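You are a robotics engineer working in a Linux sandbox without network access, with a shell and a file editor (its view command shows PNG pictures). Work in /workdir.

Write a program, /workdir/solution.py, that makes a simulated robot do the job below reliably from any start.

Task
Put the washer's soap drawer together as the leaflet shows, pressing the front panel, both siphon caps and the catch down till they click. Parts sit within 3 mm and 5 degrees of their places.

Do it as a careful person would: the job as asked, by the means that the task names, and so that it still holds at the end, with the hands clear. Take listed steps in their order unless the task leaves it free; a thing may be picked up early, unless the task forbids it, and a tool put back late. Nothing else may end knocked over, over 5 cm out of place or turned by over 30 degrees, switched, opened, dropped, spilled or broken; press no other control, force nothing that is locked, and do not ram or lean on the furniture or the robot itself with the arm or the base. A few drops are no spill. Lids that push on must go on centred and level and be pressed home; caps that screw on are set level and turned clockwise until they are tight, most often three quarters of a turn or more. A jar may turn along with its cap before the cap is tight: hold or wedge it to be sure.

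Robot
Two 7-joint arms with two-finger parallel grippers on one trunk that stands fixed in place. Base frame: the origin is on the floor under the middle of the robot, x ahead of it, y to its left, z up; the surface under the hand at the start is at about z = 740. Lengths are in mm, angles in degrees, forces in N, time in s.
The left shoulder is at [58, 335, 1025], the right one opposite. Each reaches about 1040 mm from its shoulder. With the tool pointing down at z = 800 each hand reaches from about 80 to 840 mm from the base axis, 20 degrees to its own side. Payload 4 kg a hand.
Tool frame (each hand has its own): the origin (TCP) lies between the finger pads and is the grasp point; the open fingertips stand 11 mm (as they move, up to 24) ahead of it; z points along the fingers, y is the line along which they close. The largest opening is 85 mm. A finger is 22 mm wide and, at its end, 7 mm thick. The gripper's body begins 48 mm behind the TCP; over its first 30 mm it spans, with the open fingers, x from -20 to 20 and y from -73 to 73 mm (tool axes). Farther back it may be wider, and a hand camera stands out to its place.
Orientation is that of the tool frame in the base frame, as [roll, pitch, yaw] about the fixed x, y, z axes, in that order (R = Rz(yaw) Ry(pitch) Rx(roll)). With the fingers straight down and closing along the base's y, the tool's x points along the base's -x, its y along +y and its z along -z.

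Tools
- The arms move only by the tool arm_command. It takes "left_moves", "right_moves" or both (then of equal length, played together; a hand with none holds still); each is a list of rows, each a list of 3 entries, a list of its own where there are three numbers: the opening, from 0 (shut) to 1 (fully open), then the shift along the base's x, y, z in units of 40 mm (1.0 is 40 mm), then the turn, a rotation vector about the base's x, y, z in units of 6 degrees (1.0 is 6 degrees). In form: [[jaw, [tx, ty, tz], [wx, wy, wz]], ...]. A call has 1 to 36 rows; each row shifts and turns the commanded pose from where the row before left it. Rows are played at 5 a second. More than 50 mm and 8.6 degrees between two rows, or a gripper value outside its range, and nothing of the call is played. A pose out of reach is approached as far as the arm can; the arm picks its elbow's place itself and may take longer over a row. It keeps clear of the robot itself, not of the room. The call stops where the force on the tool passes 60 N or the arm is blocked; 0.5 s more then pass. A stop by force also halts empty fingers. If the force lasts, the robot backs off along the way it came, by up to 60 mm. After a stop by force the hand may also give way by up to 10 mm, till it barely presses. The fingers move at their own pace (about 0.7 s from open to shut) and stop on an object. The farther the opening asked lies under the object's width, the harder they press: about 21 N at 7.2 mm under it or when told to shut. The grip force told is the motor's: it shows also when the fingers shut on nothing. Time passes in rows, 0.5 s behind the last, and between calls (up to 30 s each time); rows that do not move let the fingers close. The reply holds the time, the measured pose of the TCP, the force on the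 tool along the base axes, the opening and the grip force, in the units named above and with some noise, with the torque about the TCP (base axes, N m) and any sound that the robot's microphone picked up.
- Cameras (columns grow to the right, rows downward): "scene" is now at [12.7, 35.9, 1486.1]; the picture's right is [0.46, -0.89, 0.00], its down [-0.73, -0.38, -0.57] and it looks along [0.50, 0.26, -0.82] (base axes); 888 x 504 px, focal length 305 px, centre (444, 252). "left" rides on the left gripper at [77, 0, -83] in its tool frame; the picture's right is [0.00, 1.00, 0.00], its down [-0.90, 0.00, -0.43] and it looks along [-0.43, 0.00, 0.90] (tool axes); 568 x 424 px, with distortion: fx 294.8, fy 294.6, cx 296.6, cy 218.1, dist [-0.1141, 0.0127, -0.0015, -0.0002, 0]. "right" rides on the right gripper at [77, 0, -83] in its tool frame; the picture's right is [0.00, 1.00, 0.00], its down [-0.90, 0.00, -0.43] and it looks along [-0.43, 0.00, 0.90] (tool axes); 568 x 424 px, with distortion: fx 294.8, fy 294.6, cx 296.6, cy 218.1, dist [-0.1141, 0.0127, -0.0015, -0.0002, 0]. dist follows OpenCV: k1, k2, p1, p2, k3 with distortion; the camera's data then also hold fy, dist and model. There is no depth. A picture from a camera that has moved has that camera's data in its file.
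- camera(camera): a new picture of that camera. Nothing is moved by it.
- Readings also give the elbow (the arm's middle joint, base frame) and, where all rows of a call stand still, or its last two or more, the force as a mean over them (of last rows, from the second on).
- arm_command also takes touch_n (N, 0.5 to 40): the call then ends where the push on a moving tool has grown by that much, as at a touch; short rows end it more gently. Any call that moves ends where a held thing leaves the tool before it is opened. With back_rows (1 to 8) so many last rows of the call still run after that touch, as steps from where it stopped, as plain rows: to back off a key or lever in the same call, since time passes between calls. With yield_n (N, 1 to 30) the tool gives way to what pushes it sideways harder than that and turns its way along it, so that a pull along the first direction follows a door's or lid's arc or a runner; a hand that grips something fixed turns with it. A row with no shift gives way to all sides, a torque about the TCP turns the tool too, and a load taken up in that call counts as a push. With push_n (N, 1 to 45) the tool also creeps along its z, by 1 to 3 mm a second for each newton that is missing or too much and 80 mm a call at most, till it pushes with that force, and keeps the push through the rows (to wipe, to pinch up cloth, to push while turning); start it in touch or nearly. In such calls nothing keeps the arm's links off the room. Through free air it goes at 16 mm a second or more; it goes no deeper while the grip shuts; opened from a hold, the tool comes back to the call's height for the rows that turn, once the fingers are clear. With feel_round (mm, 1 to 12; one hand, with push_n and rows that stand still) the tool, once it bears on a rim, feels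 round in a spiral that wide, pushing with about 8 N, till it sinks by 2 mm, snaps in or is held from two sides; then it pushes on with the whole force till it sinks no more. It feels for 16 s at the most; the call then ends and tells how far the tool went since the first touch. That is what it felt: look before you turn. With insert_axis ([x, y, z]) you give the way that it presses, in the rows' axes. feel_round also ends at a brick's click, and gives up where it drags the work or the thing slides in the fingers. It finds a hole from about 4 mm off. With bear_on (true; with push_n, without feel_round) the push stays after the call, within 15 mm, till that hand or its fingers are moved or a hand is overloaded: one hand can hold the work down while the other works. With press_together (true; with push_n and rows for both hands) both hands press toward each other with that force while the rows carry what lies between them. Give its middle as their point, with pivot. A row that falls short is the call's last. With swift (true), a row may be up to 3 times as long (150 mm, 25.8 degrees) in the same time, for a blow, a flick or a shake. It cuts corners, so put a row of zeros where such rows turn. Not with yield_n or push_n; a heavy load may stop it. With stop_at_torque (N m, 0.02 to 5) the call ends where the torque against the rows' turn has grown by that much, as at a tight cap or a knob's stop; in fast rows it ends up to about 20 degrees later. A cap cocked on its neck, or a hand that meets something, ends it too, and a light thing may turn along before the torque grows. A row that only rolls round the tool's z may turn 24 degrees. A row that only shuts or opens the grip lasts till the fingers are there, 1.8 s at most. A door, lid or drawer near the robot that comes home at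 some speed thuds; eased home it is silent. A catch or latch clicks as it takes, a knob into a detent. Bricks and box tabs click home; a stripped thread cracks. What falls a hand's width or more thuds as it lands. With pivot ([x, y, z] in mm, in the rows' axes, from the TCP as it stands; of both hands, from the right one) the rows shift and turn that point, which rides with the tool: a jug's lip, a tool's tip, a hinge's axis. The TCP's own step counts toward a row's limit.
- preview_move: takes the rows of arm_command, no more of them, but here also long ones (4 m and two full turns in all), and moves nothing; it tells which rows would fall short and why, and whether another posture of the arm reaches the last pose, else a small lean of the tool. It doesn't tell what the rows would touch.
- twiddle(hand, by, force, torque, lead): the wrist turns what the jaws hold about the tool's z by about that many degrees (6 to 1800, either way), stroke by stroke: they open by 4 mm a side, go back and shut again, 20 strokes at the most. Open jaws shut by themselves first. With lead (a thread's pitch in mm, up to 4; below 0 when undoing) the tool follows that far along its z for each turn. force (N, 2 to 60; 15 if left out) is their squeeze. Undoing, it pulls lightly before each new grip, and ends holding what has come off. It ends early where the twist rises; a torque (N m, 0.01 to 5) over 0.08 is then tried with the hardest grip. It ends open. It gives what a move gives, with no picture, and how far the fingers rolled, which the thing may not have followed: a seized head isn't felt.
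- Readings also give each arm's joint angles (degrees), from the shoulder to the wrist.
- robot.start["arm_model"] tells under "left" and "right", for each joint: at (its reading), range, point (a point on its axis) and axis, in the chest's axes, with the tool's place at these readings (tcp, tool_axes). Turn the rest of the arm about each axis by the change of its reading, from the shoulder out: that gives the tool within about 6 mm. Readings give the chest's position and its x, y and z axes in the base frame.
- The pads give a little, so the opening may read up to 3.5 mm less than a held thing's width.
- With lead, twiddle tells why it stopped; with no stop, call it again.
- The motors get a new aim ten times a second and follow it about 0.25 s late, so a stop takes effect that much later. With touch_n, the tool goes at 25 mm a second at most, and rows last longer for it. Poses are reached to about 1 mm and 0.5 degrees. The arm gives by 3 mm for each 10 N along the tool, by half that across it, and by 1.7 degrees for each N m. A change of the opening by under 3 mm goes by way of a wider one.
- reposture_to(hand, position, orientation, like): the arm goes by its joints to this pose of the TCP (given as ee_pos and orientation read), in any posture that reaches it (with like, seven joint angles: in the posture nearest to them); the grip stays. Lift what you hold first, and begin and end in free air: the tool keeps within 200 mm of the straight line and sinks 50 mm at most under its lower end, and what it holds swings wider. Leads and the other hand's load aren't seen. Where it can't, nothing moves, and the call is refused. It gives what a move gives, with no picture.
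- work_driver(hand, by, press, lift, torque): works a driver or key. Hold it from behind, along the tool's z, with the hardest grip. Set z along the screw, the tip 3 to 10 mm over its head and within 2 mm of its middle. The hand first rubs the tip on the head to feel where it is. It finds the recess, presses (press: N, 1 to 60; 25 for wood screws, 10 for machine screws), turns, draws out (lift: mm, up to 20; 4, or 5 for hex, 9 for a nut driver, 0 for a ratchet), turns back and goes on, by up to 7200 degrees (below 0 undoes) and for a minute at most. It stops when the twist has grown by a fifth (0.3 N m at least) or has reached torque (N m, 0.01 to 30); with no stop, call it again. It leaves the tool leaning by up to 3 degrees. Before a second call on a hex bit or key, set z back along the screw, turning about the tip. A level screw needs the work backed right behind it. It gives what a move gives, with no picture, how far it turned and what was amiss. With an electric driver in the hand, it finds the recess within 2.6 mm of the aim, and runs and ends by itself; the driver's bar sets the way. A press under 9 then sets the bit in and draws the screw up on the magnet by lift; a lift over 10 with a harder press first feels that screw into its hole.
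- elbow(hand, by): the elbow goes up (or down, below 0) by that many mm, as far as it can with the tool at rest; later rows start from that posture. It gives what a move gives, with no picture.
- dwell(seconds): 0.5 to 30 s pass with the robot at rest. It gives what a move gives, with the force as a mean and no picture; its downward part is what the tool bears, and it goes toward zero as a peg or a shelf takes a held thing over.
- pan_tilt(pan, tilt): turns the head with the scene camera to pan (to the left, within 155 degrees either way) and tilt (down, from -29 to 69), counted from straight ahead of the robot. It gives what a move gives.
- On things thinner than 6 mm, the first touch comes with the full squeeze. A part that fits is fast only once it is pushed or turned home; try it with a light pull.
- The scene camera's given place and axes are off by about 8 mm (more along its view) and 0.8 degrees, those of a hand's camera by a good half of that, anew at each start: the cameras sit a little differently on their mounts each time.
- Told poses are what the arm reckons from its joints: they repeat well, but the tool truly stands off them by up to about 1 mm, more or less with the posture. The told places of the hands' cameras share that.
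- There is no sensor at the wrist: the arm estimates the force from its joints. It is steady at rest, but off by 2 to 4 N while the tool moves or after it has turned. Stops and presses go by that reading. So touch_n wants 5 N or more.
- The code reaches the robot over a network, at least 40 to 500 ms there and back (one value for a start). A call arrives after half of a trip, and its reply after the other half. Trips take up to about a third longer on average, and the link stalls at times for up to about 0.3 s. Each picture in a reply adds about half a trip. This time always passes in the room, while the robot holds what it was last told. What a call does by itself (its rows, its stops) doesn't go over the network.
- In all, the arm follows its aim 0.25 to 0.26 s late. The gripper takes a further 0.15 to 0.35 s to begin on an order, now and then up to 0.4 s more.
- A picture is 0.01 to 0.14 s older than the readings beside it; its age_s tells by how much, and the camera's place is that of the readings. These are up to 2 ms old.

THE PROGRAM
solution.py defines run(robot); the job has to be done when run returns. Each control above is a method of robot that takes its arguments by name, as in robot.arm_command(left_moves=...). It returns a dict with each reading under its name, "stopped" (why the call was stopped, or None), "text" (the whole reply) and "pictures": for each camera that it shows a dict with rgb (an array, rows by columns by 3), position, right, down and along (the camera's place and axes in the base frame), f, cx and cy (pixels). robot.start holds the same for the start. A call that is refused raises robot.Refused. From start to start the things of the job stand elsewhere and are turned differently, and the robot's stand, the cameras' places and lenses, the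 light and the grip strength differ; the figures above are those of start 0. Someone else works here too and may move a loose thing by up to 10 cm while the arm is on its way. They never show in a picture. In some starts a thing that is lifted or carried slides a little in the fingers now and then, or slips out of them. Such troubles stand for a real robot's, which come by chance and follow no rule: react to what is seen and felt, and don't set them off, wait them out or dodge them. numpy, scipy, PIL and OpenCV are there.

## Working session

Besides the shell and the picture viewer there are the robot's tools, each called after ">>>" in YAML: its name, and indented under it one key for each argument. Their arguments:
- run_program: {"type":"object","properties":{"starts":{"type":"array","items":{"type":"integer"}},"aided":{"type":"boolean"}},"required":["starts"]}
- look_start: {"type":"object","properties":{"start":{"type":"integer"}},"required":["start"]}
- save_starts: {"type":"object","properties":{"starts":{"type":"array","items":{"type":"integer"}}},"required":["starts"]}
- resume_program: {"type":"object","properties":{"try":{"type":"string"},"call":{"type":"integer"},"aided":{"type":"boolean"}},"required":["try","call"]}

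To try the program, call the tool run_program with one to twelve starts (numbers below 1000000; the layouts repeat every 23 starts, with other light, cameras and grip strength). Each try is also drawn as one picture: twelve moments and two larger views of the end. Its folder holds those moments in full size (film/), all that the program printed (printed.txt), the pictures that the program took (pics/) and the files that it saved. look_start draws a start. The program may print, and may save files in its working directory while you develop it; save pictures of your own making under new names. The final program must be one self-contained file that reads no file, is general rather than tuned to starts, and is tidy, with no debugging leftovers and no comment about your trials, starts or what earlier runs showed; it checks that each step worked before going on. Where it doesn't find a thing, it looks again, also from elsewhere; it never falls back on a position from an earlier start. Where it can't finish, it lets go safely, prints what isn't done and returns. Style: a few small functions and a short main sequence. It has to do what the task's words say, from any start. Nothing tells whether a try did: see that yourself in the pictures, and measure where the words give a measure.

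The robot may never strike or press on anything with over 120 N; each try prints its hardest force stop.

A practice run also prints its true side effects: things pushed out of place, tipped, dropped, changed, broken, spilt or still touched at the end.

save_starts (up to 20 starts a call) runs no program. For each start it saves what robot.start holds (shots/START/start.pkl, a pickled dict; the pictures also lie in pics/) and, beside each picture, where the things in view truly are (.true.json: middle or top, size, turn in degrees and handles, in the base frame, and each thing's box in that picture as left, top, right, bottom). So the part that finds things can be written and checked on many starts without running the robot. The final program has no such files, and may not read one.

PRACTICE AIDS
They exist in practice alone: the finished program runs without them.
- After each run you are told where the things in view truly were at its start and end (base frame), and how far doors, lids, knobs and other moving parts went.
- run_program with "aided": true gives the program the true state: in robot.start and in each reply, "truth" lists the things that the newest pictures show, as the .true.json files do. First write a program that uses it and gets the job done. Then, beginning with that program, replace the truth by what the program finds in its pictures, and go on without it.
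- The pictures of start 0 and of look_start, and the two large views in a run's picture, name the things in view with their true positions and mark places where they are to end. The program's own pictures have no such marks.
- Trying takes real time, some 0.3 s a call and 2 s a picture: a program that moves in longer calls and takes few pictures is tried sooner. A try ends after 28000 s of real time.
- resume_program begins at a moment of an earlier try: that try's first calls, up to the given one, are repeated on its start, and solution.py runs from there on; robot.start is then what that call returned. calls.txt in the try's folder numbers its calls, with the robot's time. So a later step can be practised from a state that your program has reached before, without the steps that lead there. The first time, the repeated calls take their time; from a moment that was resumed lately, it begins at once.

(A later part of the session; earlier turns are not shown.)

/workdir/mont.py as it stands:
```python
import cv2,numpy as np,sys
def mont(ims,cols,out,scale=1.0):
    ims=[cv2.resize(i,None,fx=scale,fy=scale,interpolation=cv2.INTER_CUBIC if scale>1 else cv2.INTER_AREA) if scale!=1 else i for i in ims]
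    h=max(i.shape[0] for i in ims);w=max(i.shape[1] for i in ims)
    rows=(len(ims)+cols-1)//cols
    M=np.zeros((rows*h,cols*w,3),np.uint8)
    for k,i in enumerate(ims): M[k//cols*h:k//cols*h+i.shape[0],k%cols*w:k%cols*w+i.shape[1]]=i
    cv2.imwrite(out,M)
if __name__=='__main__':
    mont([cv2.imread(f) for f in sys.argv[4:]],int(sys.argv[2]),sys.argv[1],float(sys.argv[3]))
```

```bash
cd /workdir && cat dev.py inj.py sm.sh lg.sh build.sh vw.py
```

```text
# ================= dev hooks
import pickle, re, sys, time, traceback
np.set_printoptions(precision=1, suppress=True, linewidth=200)
LOG = open('log.txt', 'w')
DEV = dict(n=0, views=[], scene=None, t=0, quiet=0)
def log(*a): print('%6.1f' % DEV['t'], *a, file=LOG, flush=True)
_note = Arm.note
def _n(self, reply):
    r = _note(self, reply); DEV['t'] = reply.get('t', 0); self.q = reply[f'{self.side}_joint angles']; DEV['truth'] = reply.get('truth') or DEV.get('truth')
    tx = reply.get('text', '') or ''
    extra = [l for l in tx.split('\n') if re.search('sound|heard|click|thud|short|reach', l, re.I)]
    if reply.get('stopped') or extra: log('   >', self.side, (reply.get('stopped') or '').replace('the force on the tool changed by as much as was asked; the commanded pose now','TOUCH@').split('@')[0][:130], '|', ' '.join(extra)[:200], 'F', self.force)
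    if abs(self.q[6]) > 172 or abs(self.q[5]) > 114 or self.q[2] > 40: log('   joints', self.side, self.q)
    return r
Arm.note = _n
_follow = Arm.follow
def _fo(self, poses, **o):
    try: r = _follow(self, poses, **o)
    except Trouble: log('SLIP', self.side, self.pose[:3, 3], 'from', poses[0][:3, 3], 'to', poses[-1][:3, 3], 'w', self.width); raise
    e = untwist(inv(poses[-1]) @ self.pose)
    if not r['stopped'] and abs(e).max() > 3 and not o: log('   off', self.side, e, np.round(self.wrist(poses[-1])))
    return r
Arm.follow = _fo
_look = Arm.look
def _l(self):
    v = _look(self); v.n = DEV['n']; DEV['n'] += 1
    DEV['views'].append(dict(side=self.side, tool=v.tool, width=v.width, lens=v.lens, dist=v.distortion, mount=self.mount, cast=self.cast, fits=[], t=DEV['t']))
    cv2.imwrite('v%03d.png' % v.n, np.uint8(v.rgb[:, :, ::-1]))
    return v
Arm.look = _l
_fit = fit
def fit(thing, pose, views, others, leeway, pivot=None):
    p, m = _fit(thing, pose, views, others, leeway, pivot)
    if DEV['quiet']: return p, m
    pv = shift(*carry(pose, thing.shape.middle)) if pivot is None else pivot
    if DEV.get('on'): log('   fit', thing.name, 'v', [v.n for v in views], untwist(inv(pv) @ p @ inv(pose) @ pv), '%.2f' % m)
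    for v in views: DEV['views'][v.n]['fits'].append(dict(name=thing.name, start=pose, pose=p, match=m, leeway=leeway, pivot=pivot, others=[(t.name, t.pose) for t in others], mount=v.arm.mount))
    return p, m
def _wrap(name, show, quiet=0):
    f = globals()[name]
    def g(*a, **k):
        DEV['quiet'] += quiet; t0 = time.process_time()
        try: r = f(*a, **k)
        except Trouble as e:
            if not hasattr(e, 'told'): log('TROUBLE in', name, e); e.told = 1
            raise
        finally: DEV['quiet'] -= quiet
        DEV['cpu'] = time.process_time() - t0
        show(r, *a, **k); return r
    globals()[name] = g
def xyz(p): return None if p is None else np.r_[p[:3, 3], yaw_of(p), lean_of(p)]
def _found(tag):
    def show(r, sc, p, views):
        if DEV['quiet']: return
        if tag == 'FALLEN':
            t = DEV.get('T', {}).get({'front panel': 'drawer front panel'}.get(p.name, p.name))
            log(tag, p.name, None if r.pose is None else np.r_[carry(r.pose, p.shape.middle), lean_of(r.pose)].round(), '%.2f' % r.score, 'FLP'[[FLAT, LEANING, PERCHED].index(r.play)], 'v%d-%d' % (views[0].n, views[-1].n), 'cpu %.0f' % DEV['cpu'], t and ('true', np.r_[t['centre'], t['tilt']]))
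        else: log(tag, p.name, xyz(r.pose), '%.2f' % r.score, r.play, [v.n for v in views], 'cpu %.0f' % DEV['cpu'])
        for v in views:
            if tag == 'FALLEN': DEV['views'][v.n]['fits'].append(dict(name=p.name, start=r.pose, pose=r.pose, match=r.score, leeway=[], pivot=None, others=[(t.name, t.pose) for t in sc.others(p)], mount=v.arm.mount, edge=sc.edge))
    return show
_wrap('calibrate', lambda r, arm, body, *a: log('cal', arm.side, r, untwist(inv(CAMERA) @ arm.mount), xyz(body.pose)))
_wrap('find_standing', _found('find'), 1); _wrap('find_fallen', _found('FALLEN'), 1)
_wrap('locate_body', lambda r, s, v: log('find body', xyz(s.body.pose), 'edge', s.edge))
_wrap('find_leaflet', lambda r, *a: log('leaflet', xyz(r)))
for _f_ in ('advance', 'insert', 'check_seats'): _wrap(_f_, lambda *a: None)
_wrap('lower', lambda r, s, a, *k: log('  down %.1f' % r, 'F', a.force, 'w', a.width))
_wrap('press_home', lambda r, s, p, a, seat: log('  pressed', p.name, a.clicked))
_wrap('finish_entered', lambda r, s, p: log('FINISHED ENTERED', p.name))
_move = Arm.move
def _mv(self, goal, stride=40.0, **o):
    r = _move(self, goal, stride, **o)
    if stride == 1.5 and len(sys._getframe(1).f_code.co_name) == 10: log('  press', o['touch_n'], 'h %.1f' % ((self.pose - goal)[2, 3] - o['touch_n']), self.force, self.clicked, bool(r['stopped']))
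    return r
Arm.move = _mv
_wrap('next_move', lambda r, s, p: log('NO PLAN', p.name) if r is None else log('PLAN', p.name, 'held' if s.holding(p) else 'pick', r.arm.side, 'w%.0f cost %.0f' % (r.width, r.cost), 'tilts %.0f %.0f' % (lean_of(p.pose @ inv(r.hold) @ DOWN), lean_of(r.goal @ inv(r.hold) @ DOWN)), 'seat' if r.direct else xyz(r.goal), 'cpu %.0f' % DEV['cpu']))
_wrap('set_down', lambda r, s, a, g: log('SET DOWN', xyz(g)))
_wrap('slide_body', lambda r, s, p: log('BODY SLID', xyz(s.body.pose), 'cpu %.0f' % DEV['cpu']))
_wrap('survey', lambda r, *a: DEV.update(on=1))
_wrap('pick_up', lambda r, s, p, plan: log('  held', plan.arm.width, untwist(inv(plan.hold) @ plan.arm.hold)))
_travel = travel
def travel(scene, arm, goal):
    if arm.load and arm.load.name in DEV.get('drops', {}) and np.linalg.norm((goal - arm.pose)[:2, 3]) > 60:
        f = DEV['drops'].pop(arm.load.name); real = scene.robot
        class Fake:
            def arm_command(s, **k):
                key = f'{arm.side}_moves'; rows = k[key]; d = np.cumsum([np.hypot(*r[1][:2]) for r in rows]); n = max(0, int(np.searchsorted(d, f * d[-1])) - 2)
                rows = rows[:n] + [[min(1, (arm.span + 14) / 85), r[1], r[2]] for r in rows[n:n + 5]]
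                r = real.arm_command(**{key: rows}); r['stopped'] = 'the held thing left the tool'; log('INJECTED', arm.load.name, f); return r
        arm.robot = Fake()
        try: return _travel(scene, arm, goal)
        finally: arm.robot = real
    return _travel(scene, arm, goal)
_advance = advance
def advance(scene, part):
    if 'drops' in DEV:
        if part.name in SKIP or DEV.setdefault('tr', Counter())[part.name] >= 4:
            log('SKIPPED', part.name); scene.parts.remove(part); DEV.setdefault('skipped', []).append(part)
            if scene.holding(part): clear_hand(scene, scene.holding(part))
            return
        try: return _advance(scene, part)
        except Trouble: DEV['tr'][part.name] += 1; raise
    return _advance(scene, part)
_others = Scene.others
Scene.others = lambda s, *k: _others(s, *k) + [p for p in DEV.get('skipped', []) if p.pose is not None and p not in k]
SKIP, DROP = [], []
_run = run
def run(robot):
    if robot.start.get('truth'):
        rng = np.random.default_rng(int(abs(robot.start['left_ee_pos'][0] * 10 + robot.start['right_ee_pos'][1] * 100)))
        DEV['drops'] = {p.name: round(rng.uniform(*WHERE), 2) for p in make_parts() if any(k in p.name for k in DROP)}
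        cam = robot.camera
        def camera(**k):
            r = cam(**k); T = r.get('truth') or []; DEV.setdefault('T', {}).update(T if isinstance(T, dict) else {t['name']: t for t in T}); return r
        robot.camera = camera
    try: _run(robot)
    except Exception: log(traceback.format_exc()); print(traceback.format_exc()[-250:])
    pickle.dump(DEV['views'], open('views.pkl', 'wb')); log('END cpu', round(time.process_time()))
SKIP = []; DROP = ['panel', 'cap', 'comb', 'gate']; WHERE = (0.1, 0.5)
#!/bin/bash
# short summary of a run's logs
for r in runs/$1*; do echo "== $r"; grep -E "TROUBLE|INJECTED|SKIPPED|NO PLAN|SLIP|FALLEN|FINISHED|SET DOWN|BODY|Error|END|pop|thud|press [0-9]|PLAN.* pick .*tilts ([3-9][0-9]|[0-9]+ [3-9][0-9])${2:+|$2}" $r/log.txt | cut -c1-${W:-140}; done
#!/bin/bash
# compact log: lg.sh RUN [pattern]
grep -v "^ \+\(File\|~\|r =\|try\|\^\)" runs/$1/log.txt | cut -c1-${W:-135}
#!/bin/bash
# usage: build.sh [extra dev files]
cat src/p*.py "$@" > solution.py
cat src/p*.py > core.py
"""usage: vw.py RUNDIR scale cols crop(x0,y0,x1,y1|-) n..."""
from off import *
import sys,glob
class R: start=pickle.load(open('shots/0/start.pkl','rb'))
SC=Scene(R); TH={t.name:t for t in SC.parts+[SC.body,SC.holder,SC.leaflet]}
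import copy
def rundir(r): return glob.glob(f'runs/*{r}*')[0] if not r.startswith('runs') else r
def getview(r,n,cache={}):
    r=rundir(r)
    if r not in cache: cache[r]=pickle.load(open(r+'/views.pkl','rb'))
    d=cache[r][n]; v=View.__new__(View); a=FA(d['side']); a.mount=d['fits'][-1]['mount'] if d['fits'] else d['mount']; a.cast=d['cast']
    v.arm=a; v.tool=d['tool']; v.width=d['width']; v.lens=d['lens']; v.distortion=d['dist']; v.n=n
    v.rgb=cv2.imread(r+'/v%03d.png'%n)[:,:,::-1].astype(np.float32); v.size=np.array(v.rgb.shape[1::-1]); v.fits=d['fits']
    return v
def oth(f):
    o=[]
    for n,p in f['others']: t=copy.copy(TH[n]); t.pose=p; o.append(t)
    return o
if __name__=='__main__':
    r=sys.argv[1]; sc=float(sys.argv[2]); ims=[]
    for n in sys.argv[5:]:
        v=getview(r,int(n.rstrip('r'))); im=draw(v,[],sc)
        if not n.endswith('r'):
            for f in {f['name']:f for f in v.fits}.values(): im=draw(v,[(TH[f['name']].shape,f['pose'],(255,0,255) if 'body' in f['name'] else (0,0,255))],sc,oth(f),im)
        if sys.argv[4]!='-': x0,y0,x1,y1=(int(float(k)*sc) for k in sys.argv[4].split(',')); im=im[y0:y1,x0:x1].copy()
        cv2.putText(im,n,(4,16),0,.6,(0,255,0),2); ims.append(im)
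    mont(ims,int(sys.argv[3]),'v/a.png')
```

```bash
cd /workdir && ./sm.sh 023_start22 "PLAN.*pick|down" ; ./sm.sh 023_start11 "PLAN.*pick|down" | awk '$1>1700 || /==/'
```

```text
== runs/023_start22
  48.9 PLAN front panel pick left w21 cost 14 tilts 8 8 seat cpu 0
  66.7 INJECTED front panel 0.23
  69.1 SLIP left [669.9  80.1 904.2] from [693.4 242.3 878. ] to [ 640.1 -114.3  904.5] w 34.3
  69.1 TROUBLE in insert the front panel slipped out of the fingers
  87.8 FALLEN front panel [670. 163. 765.  70.] 0.73 P v13-16 cpu 14 ('true', array([670., 163., 763.,  69.]))
 130.5 FALLEN front panel [670. 163. 763.  69.] 0.75 P v17-19 cpu 13 ('true', array([670., 163., 763.,  69.]))
 130.5 NO PLAN front panel
 160.9 BODY SLID [666.   -9.3 739.5   7.5   0.2] cpu 1
 175.2 FALLEN front panel [670. 163. 764.  70.] 0.72 P v22-25 cpu 11 ('true', array([670., 163., 763.,  69.]))
 211.6 FALLEN front panel [670. 163. 763.  69.] 0.75 P v26-28 cpu 12 ('true', array([670., 163., 763.,  69.]))
 211.6 NO PLAN front panel
 211.6 TROUBLE in slide_body no hand can bring the front panel to its place
 259.4 FALLEN front panel [670. 163. 765.  69.] 0.75 P v29-36 cpu 29 ('true', array([670., 163., 763.,  69.]))
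 302.8 FALLEN front panel [670. 163. 763.  69.] 0.75 P v37-39 cpu 13 ('true', array([670., 163., 763.,  69.]))
 302.8 NO PLAN front panel
 302.8 TROUBLE in slide_body no hand can bring the front panel to its place
 352.4 FALLEN front panel [670. 163. 764.  69.] 0.71 P v40-47 cpu 30 ('true', array([670., 163., 763.,  69.]))
 395.9 FALLEN front panel [670. 163. 763.  69.] 0.77 P v48-50 cpu 12 ('true', array([670., 163., 763.,  69.]))
 395.9 NO PLAN front panel
 395.9 TROUBLE in slide_body no hand can bring the front panel to its place
 444.3 FALLEN front panel [670. 163. 764.  70.] 0.73 P v51-58 cpu 29 ('true', array([670., 163., 763.,  69.]))
 487.7 FALLEN front panel [670. 163. 763.  69.] 0.77 P v59-61 cpu 12 ('true', array([670., 163., 763.,  69.]))
 487.7 SKIPPED front panel
 487.7 PLAN yellow siphon cap pick right w21 cost 20 tilts 16 16 seat cpu 0
 515.7 INJECTED yellow siphon cap 0.35
 518.1    > right the held thing left the tool | heard: thud F [-0.7  0.8  0. ]
 518.1 SLIP right [704.7 -52.9 875.2] from [ 692.3 -214.3  848. ] to [711.6  44.8 875.3] w 34.7
 518.1 TROUBLE in insert the yellow siphon cap slipped out of the fingers
 535.5 FALLEN yellow siphon cap [ 693. -164.  758.    0.] 0.92 F v65-68 cpu 6 ('true', array([ 694., -165.,  758.,    0.]))
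 568.8 FALLEN yellow siphon cap [ 694. -164.  758.    0.] 0.98 F v69-71 cpu 5 ('true', array([ 694., -165.,  758.,    0.]))
 568.8 PLAN yellow siphon cap pick right w21 cost 20 tilts 16 16 seat cpu 0
 600.7   down 1.0 F [-1.  -1.7  5.8] w 20.7
 616.0   press 18 h 0.1 [-1.  -0.7  1.6] True True
 617.8 TROUBLE in advance the blue siphon cap is not found
 635.2 FALLEN blue siphon cap [727. 130. 756.  99.] 0.69 P v81-84 cpu 7 ('true', array([728., 129., 755.,  70.]))
 666.7 FALLEN blue siphon cap [728. 129. 755.  74.] 0.67 P v85-87 cpu 6 ('true', array([728., 129., 755.,  70.]))
 666.7 NO PLAN blue siphon cap
 700.5 BODY SLID [685.2 -28.8 740.1   7.4   0.2] cpu 0
 714.5 FALLEN blue siphon cap [727. 129. 757.  75.] 0.76 P v90-93 cpu 7 ('true', array([728., 129., 755.,  70.]))
 748.5 FALLEN blue siphon cap [728. 129. 755. 112.] 0.79 P v94-96 cpu 4 ('true', array([728., 129., 755.,  70.]))
 748.5 NO PLAN blue siphon cap
 748.5 TROUBLE in slide_body no hand can bring the blue siphon cap to its place
 790.7 FALLEN blue siphon cap [727. 129. 756.  78.] 0.76 P v97-104 cpu 11 ('true', array([728., 129., 755.,  70.]))
 827.5 FALLEN blue siphon cap [728. 129. 755.  70.] 0.80 P v105-107 cpu 6 ('true', array([728., 129., 755.,  70.]))
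 827.5 PLAN blue siphon cap pick left w21 cost 193 tilts 18 10 [472.1  58.8 750.3 -16.1  90. ] cpu 6
 850.0 INJECTED blue siphon cap 0.5
 855.1    > left the held thing left the tool | heard: thud F [ 0.2 -0.2  1.2]
 855.1 SLIP left [541.9  51.1 863. ] from [726.7 120.  839.8] to [480.5  27.1 860.9] w 34.7
 855.1 TROUBLE in set_down the blue siphon cap slipped out of the fingers
 891.5 FALLEN blue siphon cap [602. 100. 750.  90.] 0.89 F v111-118 cpu 12 ('true', array([602., 100., 750.,  90.]))
 933.1 FALLEN blue siphon cap [602. 100. 750.  90.] 0.85 F v119-121 cpu 6 ('true', array([602., 100., 750.,  90.]))
 933.1 NO PLAN blue siphon cap
 965.1 BODY SLID [684.5 -48.8 740.    7.2   0.2] cpu 0
 998.7 FALLEN blue siphon cap [601. 100. 751.  90.] 0.88 F v124-131 cpu 11 ('true', array([602., 100., 750.,  90.]))
1036.7 FALLEN blue siphon cap [602. 100. 750.  90.] 0.97 F v132-134 cpu 5 ('true', array([602., 100., 750.,  90.]))
1036.7 PLAN blue siphon cap pick left w21 cost 190 tilts 10 10 [501.5  30.4 750.3  21.9  90. ] cpu 4
1074.0 SET DOWN [501.5  30.4 750.3  21.9  90. ]
1074.0 PLAN blue siphon cap pick right w21 cost 98 tilts 34 56 [540.3 -55.8 740.   47.8   0. ] cpu 2
1111.6 SET DOWN [540.3 -55.8 740.   47.8   0. ]
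1111.6 PLAN blue siphon cap pick right w21 cost 3 tilts 0 0 seat cpu 0
1141.7   down 1.3 F [-3.1 -1.6  5.2] w 20.4
1155.9   press 18 h 0.1 [-0.3 -0.8  1.9] True True
1157.7 PLAN yellow grille pick left w6 cost 23 tilts 16 16 seat cpu 0
1173.2 TROUBLE in pick_up the yellow grille is not where it was
1192.1 PLAN yellow grille pick left w6 cost 22 tilts 16 16 seat cpu 0
1227.3   down -0.1 F [-1.1 -0.4  5.2] w 6.1
1232.1 PLAN blue grille pick left w6 cost 21 tilts 16 16 seat cpu 0
1261.8   down 0.4 F [-0.4  0.2  5.3] w 6.1
1266.5 PLAN powder comb pick right w26 cost 6 tilts 0 0 seat cpu 0
1283.9 INJECTED powder comb 0.23
1286.7 SLIP right [ 707.  -206.8  909.9] from [ 753.4 -324.8  884.7] to [622.    7.6 908.9] w 40.1
1286.7 TROUBLE in insert the powder comb slipped out of the fingers
1304.8 FALLEN powder comb [ 762. -254.  742.   90.] 0.66 F v179-182 cpu 6 ('true', array([ 762., -254.,  742.,   90.]))
1335.6 FALLEN powder comb [ 762. -254.  742.   90.] 0.84 F v183-185 cpu 7 ('true', array([ 762., -254.,  742.,   90.]))
1335.6 PLAN powder comb pick right w70 cost 156 tilts 0 0 [ 610.3 -212.3  741.8   -8.8   90. ] cpu 1
1380.7 SET DOWN [ 610.3 -212.3  741.8   -8.8   90. ]
1380.7 PLAN powder comb pick right w26 cost 62 tilts 50 40 seat cpu 1
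1422.4   down 0.3 F [ 0.6  1.9 -0.3] w 25.8
1425.7 PLAN liquid gate pick right w26 cost 4 tilts 0 0 seat cpu 0
1436.5 INJECTED liquid gate 0.49
1440.1    > right the held thing left the tool | heard: thud F [-2.4 -0.6  0.7]
1440.1 SLIP right [ 664.2 -161.   908.5] from [ 720.7 -299.8  885. ] to [634.  -85.9 908.9] w 40.1
1440.1 TROUBLE in insert the liquid gate slipped out of the fingers
1457.1 FALLEN liquid gate [ 649. -226.  742.   90.] 0.90 F v202-205 cpu 6 ('true', array([ 649., -226.,  742.,   90.]))
1485.9 FALLEN liquid gate [ 649. -226.  742.   90.] 0.95 F v206-208 cpu 7 ('true', array([ 649., -226.,  742.,   90.]))
1485.9 PLAN liquid gate pick right w50 cost 145 tilts 2 2 [ 503.1  -83.3  741.8 -135.5   90. ] cpu 1
1524.3 SET DOWN [ 503.1  -83.3  741.8 -135.5   90. ]
1524.3 PLAN liquid gate pick right w26 cost 63 tilts 50 40 seat cpu 1
1560.8   down 1.3 F [0.5 1.4 0.9] w 25.8
1564.1 PLAN tablet sieve pick right w4 cost 11 tilts 8 8 seat cpu 0
1594.9   down -0.4 F [-1.  -0.1  2.9] w 4.1
1598.6 PLAN release catch pick left w30 cost 3 tilts 0 0 seat cpu 0
1629.8   down 2.3 F [-0.5  0.7  2. ] w 29.9
1641.1   press 18 h 0.7 [-2.2 -0.1  0.7] True True
1671.5 END cpu 518
== runs/023_start11
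1733.0 SET DOWN [ 715.8 -417.3  741.8   37.3   90. ]
1733.0 PLAN powder comb pick right w26 cost 62 tilts 50 40 seat cpu 1
1774.7   down 0.9 F [-1.  -1.3  0.6] w 26.1
1778.4 PLAN liquid gate pick right w26 cost 3 tilts 0 0 seat cpu 0
1792.3 INJECTED liquid gate 0.25
1795.5    > right the held thing left the tool | heard: thud F [-1.2 -1.4  0.8]
1795.5 SLIP right [ 643.7 -163.4  908.9] from [ 719.6 -306.1  885. ] to [542.9  25.5 909.2] w 39.6
1795.5 TROUBLE in insert the liquid gate slipped out of the fingers
1815.3 FALLEN liquid gate [ 651. -265.  744.   89.] 0.84 P v251-254 cpu 4 ('true', array([ 652., -266.,  742.,   90.]))
1844.6 FALLEN liquid gate [ 652. -266.  741.   90.] 0.95 F v255-257 cpu 7 ('true', array([ 652., -266.,  742.,   90.]))
1844.6 PLAN liquid gate pick right w50 cost 145 tilts 2 2 [ 715.6 -417.1  741.8 -142.7   90. ] cpu 1
1889.7 SET DOWN [ 715.6 -417.1  741.8 -142.7   90. ]
1889.7 PLAN liquid gate pick right w26 cost 62 tilts 50 40 seat cpu 1
1911.1    > right stopped in row 9 (right hand): the held thing left the tool; the commanded pose is now the measured one | heard: thud F [-
1911.1 SLIP right [ 622.3 -221.1  894.1] from [ 667.8 -355.4  827.2] to [544.5   6.3 909.6] w 0.0
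1911.1 TROUBLE in insert the liquid gate slipped out of the fingers
1956.6 FALLEN liquid gate [ 660. -277.  742.   90.] 0.85 F v266-273 cpu 13 ('true', array([ 660., -277.,  742.,   90.]))
1993.6 FALLEN liquid gate [ 660. -277.  742.   90.] 0.97 F v274-276 cpu 6 ('true', array([ 660., -277.,  742.,   90.]))
1993.6 PLAN liquid gate pick right w50 cost 145 tilts 2 2 [ 715.6 -417.1  741.8 -142.7   90. ] cpu 2
2036.8 SET DOWN [ 715.6 -417.1  741.8 -142.7   90. ]
2036.8 PLAN liquid gate pick right w26 cost 62 tilts 50 40 seat cpu 1
2078.1   down 1.1 F [ 1.1 -1.1  0.7] w 26.1
2081.8 PLAN tablet sieve pick right w4 cost 1 tilts 0 0 seat cpu 0
2118.0   down 0.3 F [ 0.4 -0.8  0.7] w 3.9
2121.7 TROUBLE in advance the release catch is not found
2140.2 FALLEN release catch [485. 192. 766.  82.] 0.22 P v298-301 cpu 3 ('true', array([494., 181., 751.,   0.]))
2166.5 FALLEN release catch [494. 181. 751.   0.] 0.12 F v302-304 cpu 7 ('true', array([494., 181., 751.,   0.]))
2188.9 FALLEN release catch [495. 180. 757.   8.] 0.03 P v305-307 cpu 5 ('true', array([494., 181., 751.,   0.]))
2207.9 FALLEN release catch None 0.00 F v308-310 cpu 0 ('true', array([494., 181., 751.,   0.]))
2207.9 TROUBLE in advance the release catch is not found
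2247.9 FALLEN release catch [480. 199. 758.  87.] 0.03 P v311-318 cpu 9 ('true', array([494., 181., 751.,   0.]))
2275.8 FALLEN release catch None 0.00 F v319-321 cpu 0 ('true', array([494., 181., 751.,   0.]))
2290.0 FALLEN release catch None 0.00 F v322-324 cpu 0 ('true', array([494., 181., 751.,   0.]))
2304.2 FALLEN release catch None 0.00 F v325-327 cpu 0 ('true', array([494., 181., 751.,   0.]))
2304.2 TROUBLE in advance the release catch is not found
2344.3 FALLEN release catch [480. 199. 761.  93.] 0.03 P v328-335 cpu 9 ('true', array([494., 181., 751.,   0.]))
2371.9 FALLEN release catch None 0.00 F v336-338 cpu 0 ('true', array([494., 181., 751.,   0.]))
2386.1 FALLEN release catch None 0.00 F v339-341 cpu 0 ('true', array([494., 181., 751.,   0.]))
2400.3 FALLEN release catch None 0.00 F v342-344 cpu 0 ('true', array([494., 181., 751.,   0.]))
2400.3 TROUBLE in advance the release catch is not found
2440.1 FALLEN release catch [485. 203. 756.  89.] 0.04 P v345-352 cpu 6 ('true', array([494., 181., 751.,   0.]))
2464.3 FALLEN release catch None 0.00 F v353-355 cpu 0 ('true', array([494., 181., 751.,   0.]))
2478.6 FALLEN release catch None 0.00 F v356-358 cpu 0 ('true', array([494., 181., 751.,   0.]))
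2492.7 FALLEN release catch None 0.00 F v359-361 cpu 0 ('true', array([494., 181., 751.,   0.]))
2492.7 SKIPPED release catch
2520.3 END cpu 543
```

```bash
cd /workdir && grep -h "SLIP" runs/0{1,2}[0-9]*/log.txt /dev/null | head -0; for r in runs/01[1-9]* runs/02[0-2]*; do grep -H -E "slipped" $r/log.txt 2>/dev/null | grep TROUBLE | cut -c1-130; done; ./sm.sh 023_start11 "PLAN.*pick|down" | awk '$1<700' ; cat off.py
```

```text
runs/014_start3/log.txt: 187.0 TROUBLE in fetch the blue siphon cap slipped out of the fingers
runs/015_start3/log.txt:  72.0 TROUBLE in insert the front panel slipped out of the fingers
runs/017_start54/log.txt: 114.5 TROUBLE in fetch the front panel slipped out of the fingers
runs/017_start55/log.txt: 347.6 TROUBLE in fetch the tablet sieve slipped out of the fingers
runs/017_start55/log.txt: 383.8 TROUBLE in fetch the tablet sieve slipped out of the fingers
runs/022_start88/log.txt: 376.4 TROUBLE in pick_up the liquid gate slipped out of the fingers
runs/022_start88/log.txt: 561.1 TROUBLE in insert the tablet sieve slipped out of the fingers
runs/022_start91/log.txt: 339.5 TROUBLE in insert the powder comb slipped out of the fingers
  61.2 PLAN front panel pick left w21 cost 1 tilts 0 0 seat cpu 0
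  87.1 INJECTED front panel 0.34
  90.3 SLIP left [551.2 136.6 902.9] from [651.7 182.9 876.2] to [485.2 105.7 903. ] w 34.8
  90.3 TROUBLE in insert the front panel slipped out of the fingers
 112.2 FALLEN front panel [667. 142. 752.  90.] 0.90 F v13-16 cpu 12 ('true', array([667., 141., 753.,  90.]))
 152.7 FALLEN front panel [667. 142. 752.  90.] 0.88 F v17-19 cpu 13 ('true', array([667., 141., 753.,  90.]))
 152.7 PLAN front panel pick left w66 cost 173 tilts 24 66 [635.3 254.3 839.8 -51.5  90. ] cpu 1
 200.1 SET DOWN [635.3 254.3 839.8 -51.5  90. ]
 200.1 PLAN front panel pick left w21 cost 45 tilts 66 24 seat cpu 1
 214.6 TROUBLE in pick_up the front panel is not where it was
 262.5 FALLEN front panel [615. 280. 840.  90.] 0.82 F v26-33 cpu 22 ('true', array([614., 280., 840.,  90.]))
 307.6 FALLEN front panel [614. 280. 840.  90.] 0.89 F v34-36 cpu 9 ('true', array([614., 280., 840.,  90.]))
 307.6 PLAN front panel pick left w66 cost 160 tilts 30 30 [566.9 212.5 839.8 -84.6  90. ] cpu 1
 355.7 SET DOWN [566.9 212.5 839.8 -84.6  90. ]
 355.7 PLAN front panel pick left w21 cost 45 tilts 66 24 seat cpu 2
 402.4   down 10.2 F [-0.9 -1.2 -2.8] w 20.7
 420.5   press 18 h -1.9 [-1.5 -0.9 -0.1] False True
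 423.6   press 28 h -1.9 [-0.6  0.8  2.1] False True
 427.5   press 40 h -2.1 [-2.8  0.9  1.4] False True
 429.6 PLAN yellow siphon cap pick right w21 cost 3 tilts 0 0 seat cpu 0
 449.3 INJECTED yellow siphon cap 0.21
 452.3    > right the held thing left the tool | heard: thud F [ 0.3 -0.1 -0.1]
 452.3 SLIP right [ 589.3 -143.6  873.5] from [ 737.4 -222.1  845.4] to [441.9 -65.1 873. ] w 33.9
 452.3 TROUBLE in insert the yellow siphon cap slipped out of the fingers
 474.2 FALLEN yellow siphon cap [ 713. -188.  751.   90.] 0.85 F v54-57 cpu 7 ('true', array([ 713., -187.,  750.,   89.]))
 516.2 FALLEN yellow siphon cap [ 713. -188.  750.   90.] 0.91 F v58-60 cpu 5 ('true', array([ 713., -187.,  750.,   89.]))
 516.2 PLAN yellow siphon cap pick right w21 cost 181 tilts 2 2 [ 493.3 -255.1  750.4   43.2   90. ] cpu 3
 558.6 SET DOWN [ 493.3 -255.1  750.4   43.2   90. ]
 558.6 PLAN yellow siphon cap pick right w21 cost 96 tilts 50 40 [ 602.6 -394.9  740.   -21.8    0. ] cpu 2
 594.0 SET DOWN [ 630.9 -109.7  740.    -1.2    0. ]
 594.0 PLAN yellow siphon cap pick right w21 cost 1 tilts 0 0 seat cpu 0
 634.4   down 1.4 F [-0.7 -2.2  0.2] w 20.7
 648.4   press 18 h 0.6 [-0.5  0.1  1. ] True True
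 650.5 TROUBLE in advance the blue siphon cap is not found
 668.8 FALLEN blue siphon cap [750. 161. 751.  90.] 0.87 F v80-83 cpu 6 ('true', array([750., 161., 750.,  89.]))
"""offline helpers"""
import pickle,subprocess,time
subprocess.run('cat src/p*.py > core.py',shell=True)
from core import *
from mont import mont
np.set_printoptions(precision=2,suppress=True,linewidth=200)
STARTS=(1,2,3,4,5,6,7,8,9,11,13,21)
class FA:
    def __init__(s,n): s.side=n; s.mount=CAMERA; s.cast=np.zeros(2)
def load(s):
    D=pickle.load(open(f'runs/007_start{s}/log.pkl','rb')); A={h:FA(h) for h in ('left','right')}; V=[]
    for l in D['log']:
        a=A[l['hand']]; a.pose=shift(*l['p']); a.pose[:3,:3]=l['R']; a.width=l['w']; V.append(View(a,l['pic']))
    for a in A.values(): a.cast=colour_cast([v for v in V[:4] if v.arm is a])
    return A,V,D['truth']
def tpose(t): return shift(*t['centre'][:2],t['foot_top_z'][0])@turn(z=t['yaw'])
def draw(v,items,sc=2,others=(),im=None):
    """items: (shape,pose,colour)"""
    if im is None: im=cv2.resize(np.uint8(v.rgb[:,:,::-1]),None,fx=sc,fy=sc,interpolation=cv2.INTER_CUBIC)
    for sh,pose,c in items:
        X,_,_=sh.edges(carry(inv(pose),v.camera[:3,3])); X=carry(pose,X); X=X[v.shows(X,others)]
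        for q in v.project(X): cv2.circle(im,tuple(np.round(((q+.5)*sc-.5)*16).astype(int)),10,c,-1,cv2.LINE_AA,4)
    return im
```

```bash
cd /workdir && python3 vw.py 023_start11 1.0 3 - 17r 18r 19r 34r 35r 36r
```

```text
(no output)
```

View /workdir/v/a.png

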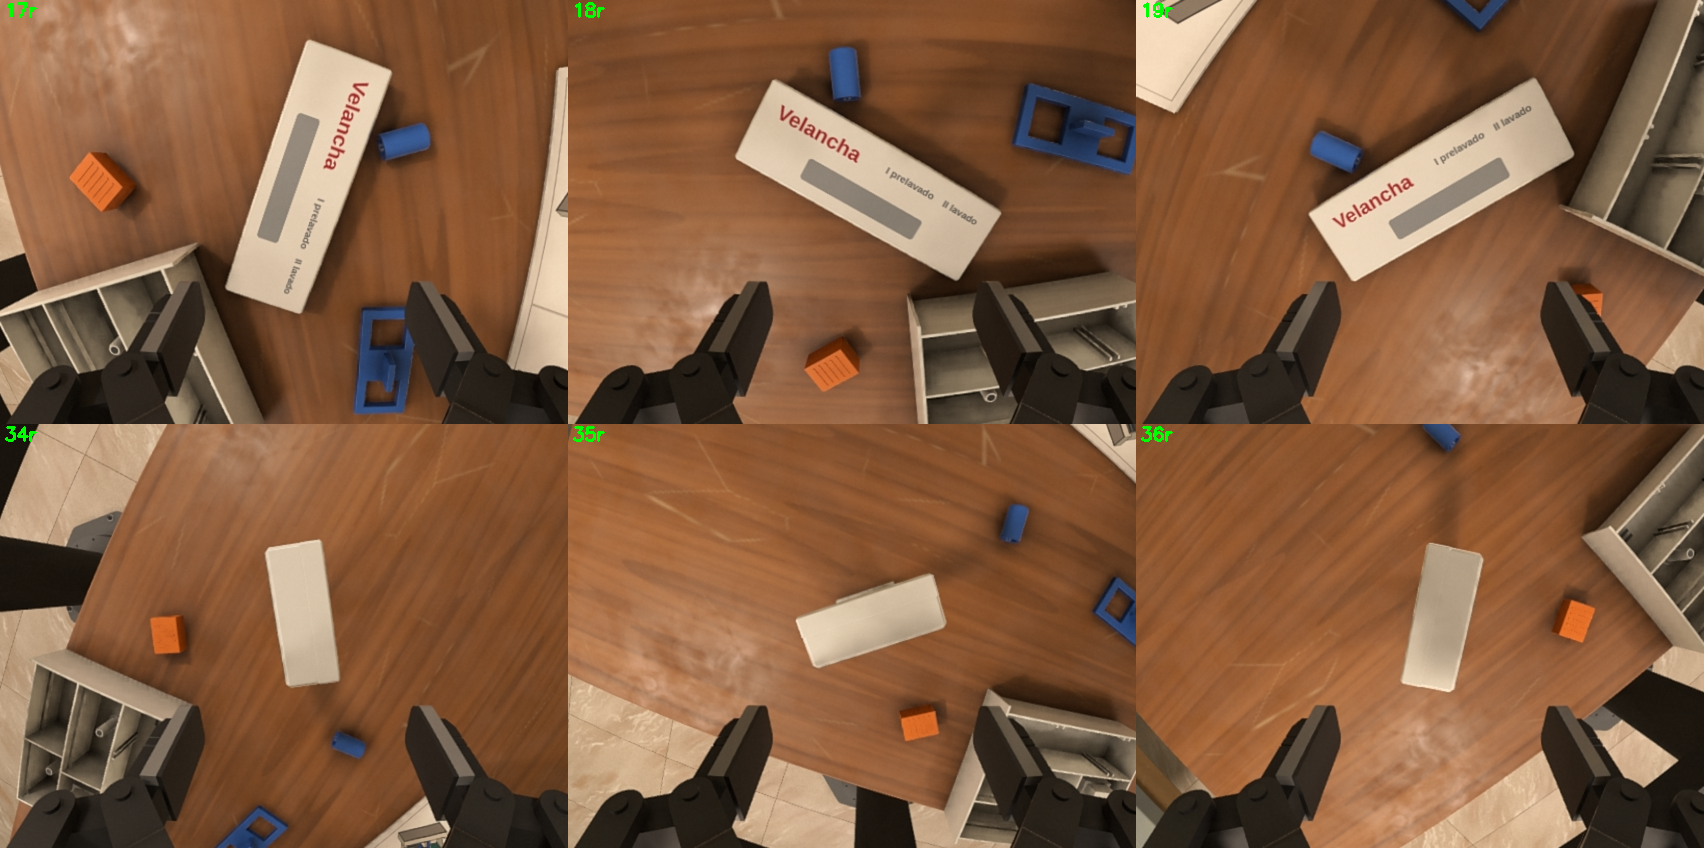

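```bash
cd /workdir && W=150 ./lg.sh 023_start11 | awk '$1>305 && $1<400' | head -30; python3 vw.py 023_start11 0.8 4 - 37 38 39 40 41 42 43 44
```

```text
 307.6 FALLEN front panel [614. 280. 840.  90.] 0.89 F v34-36 cpu 9 ('true', array([614., 280., 840.,  90.]))
 307.6 PLAN front panel pick left w66 cost 160 tilts 30 30 [566.9 212.5 839.8 -84.6  90. ] cpu 1
 322.6    joints left [-12.3, 66.4, -46.1, 24.7, 18.9, 116.1, 129.8]
 322.6    fit front panel v [37] [ 0.  -0.   0.2  0.5  0.4 -0.1] 0.81
 330.3    fit front panel v [38] [-0.   0.   0.  -0.7 -0.5 -0. ] 0.93
 335.2    fit front panel v [39] [-0.1  0.2  0.2  0.2  0.   0. ] 0.96
 335.2    fit front panel v [39] [-0.  0.  0. -0. -0.  0.] 0.96
 335.2    fit front panel v [39] [-0.   0.   0.  -0.1 -0.   0.1] 0.96
 335.2   held 66.0 [-0.5  0.2 -0.  -0.5  1.4 -0. ]
 335.2 PLAN front panel held left w62 cost 125 tilts 30 30 [566.9 212.5 839.8 -84.6  90. ] cpu 2
 343.2    fit front panel v [40] [-0.1  0.1  0.2  0.2  0.   0. ] 1.00
 343.2    fit front panel v [40] [-0.  0.  0. -0. -0.  0.] 1.00
 343.2    fit front panel v [40] [-0.   0.   0.  -0.1 -0.   0.1] 1.00
 348.1    fit front panel v [41] [-0.1  0.2  0.2  0.2  0.   0. ] 1.00
 348.1    fit front panel v [41] [-0.  0.  0. -0. -0.  0.] 1.00
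 348.1    fit front panel v [41] [-0.   0.   0.  -0.1 -0.   0.1] 1.00
 352.0    > left stopped in row 12 (left hand): TOUCH |  F [-0.1  1.2 -0.6]
 355.7 SET DOWN [566.9 212.5 839.8 -84.6  90. ]
 355.7 PLAN front panel pick left w21 cost 45 tilts 66 24 seat cpu 2
 363.9    fit front panel v [42] [-0.   0.  -0.9 -0.5  0.6 -0.2] 0.63
 373.9    fit front panel v [43] [ 0.  -0.  -1.9  2.5  1.6 -0. ] 0.41
 378.0    fit front panel v [44] [-0.  -0.5  0.1 -1.3  0.2 -0. ] 0.09
 378.0    fit front panel v [44] [  0.2 -13.9  -0.5   3.   -0.8   3.1] 0.13
 378.0    fit front panel v [44] [  0.1  -0.8  -0.2 -11.   -1.3  16.5] 0.29
 378.0   held 20.7 [-1.5 -0.5 -0.   1.8  1.8  1.3]
 378.0 PLAN front panel held left w17 cost 13 tilts 66 25 seat cpu 0
 385.0    fit front panel v [45] [-0.  -0.   0.1 -0.   0.6  0. ] 0.01
 385.0    fit front panel v [45] [  0.1 -13.7  -0.4  -0.4  -1.5   9.3] 0.09
 385.0    fit front panel v [45] [ -0.1  -4.6   0.1 -16.1  -1.   27.2] 0.23
 385.0    fit drawer body v [45] [ 0.1  0.   0.1 -0.5  1.5  0.9] 0.84
```

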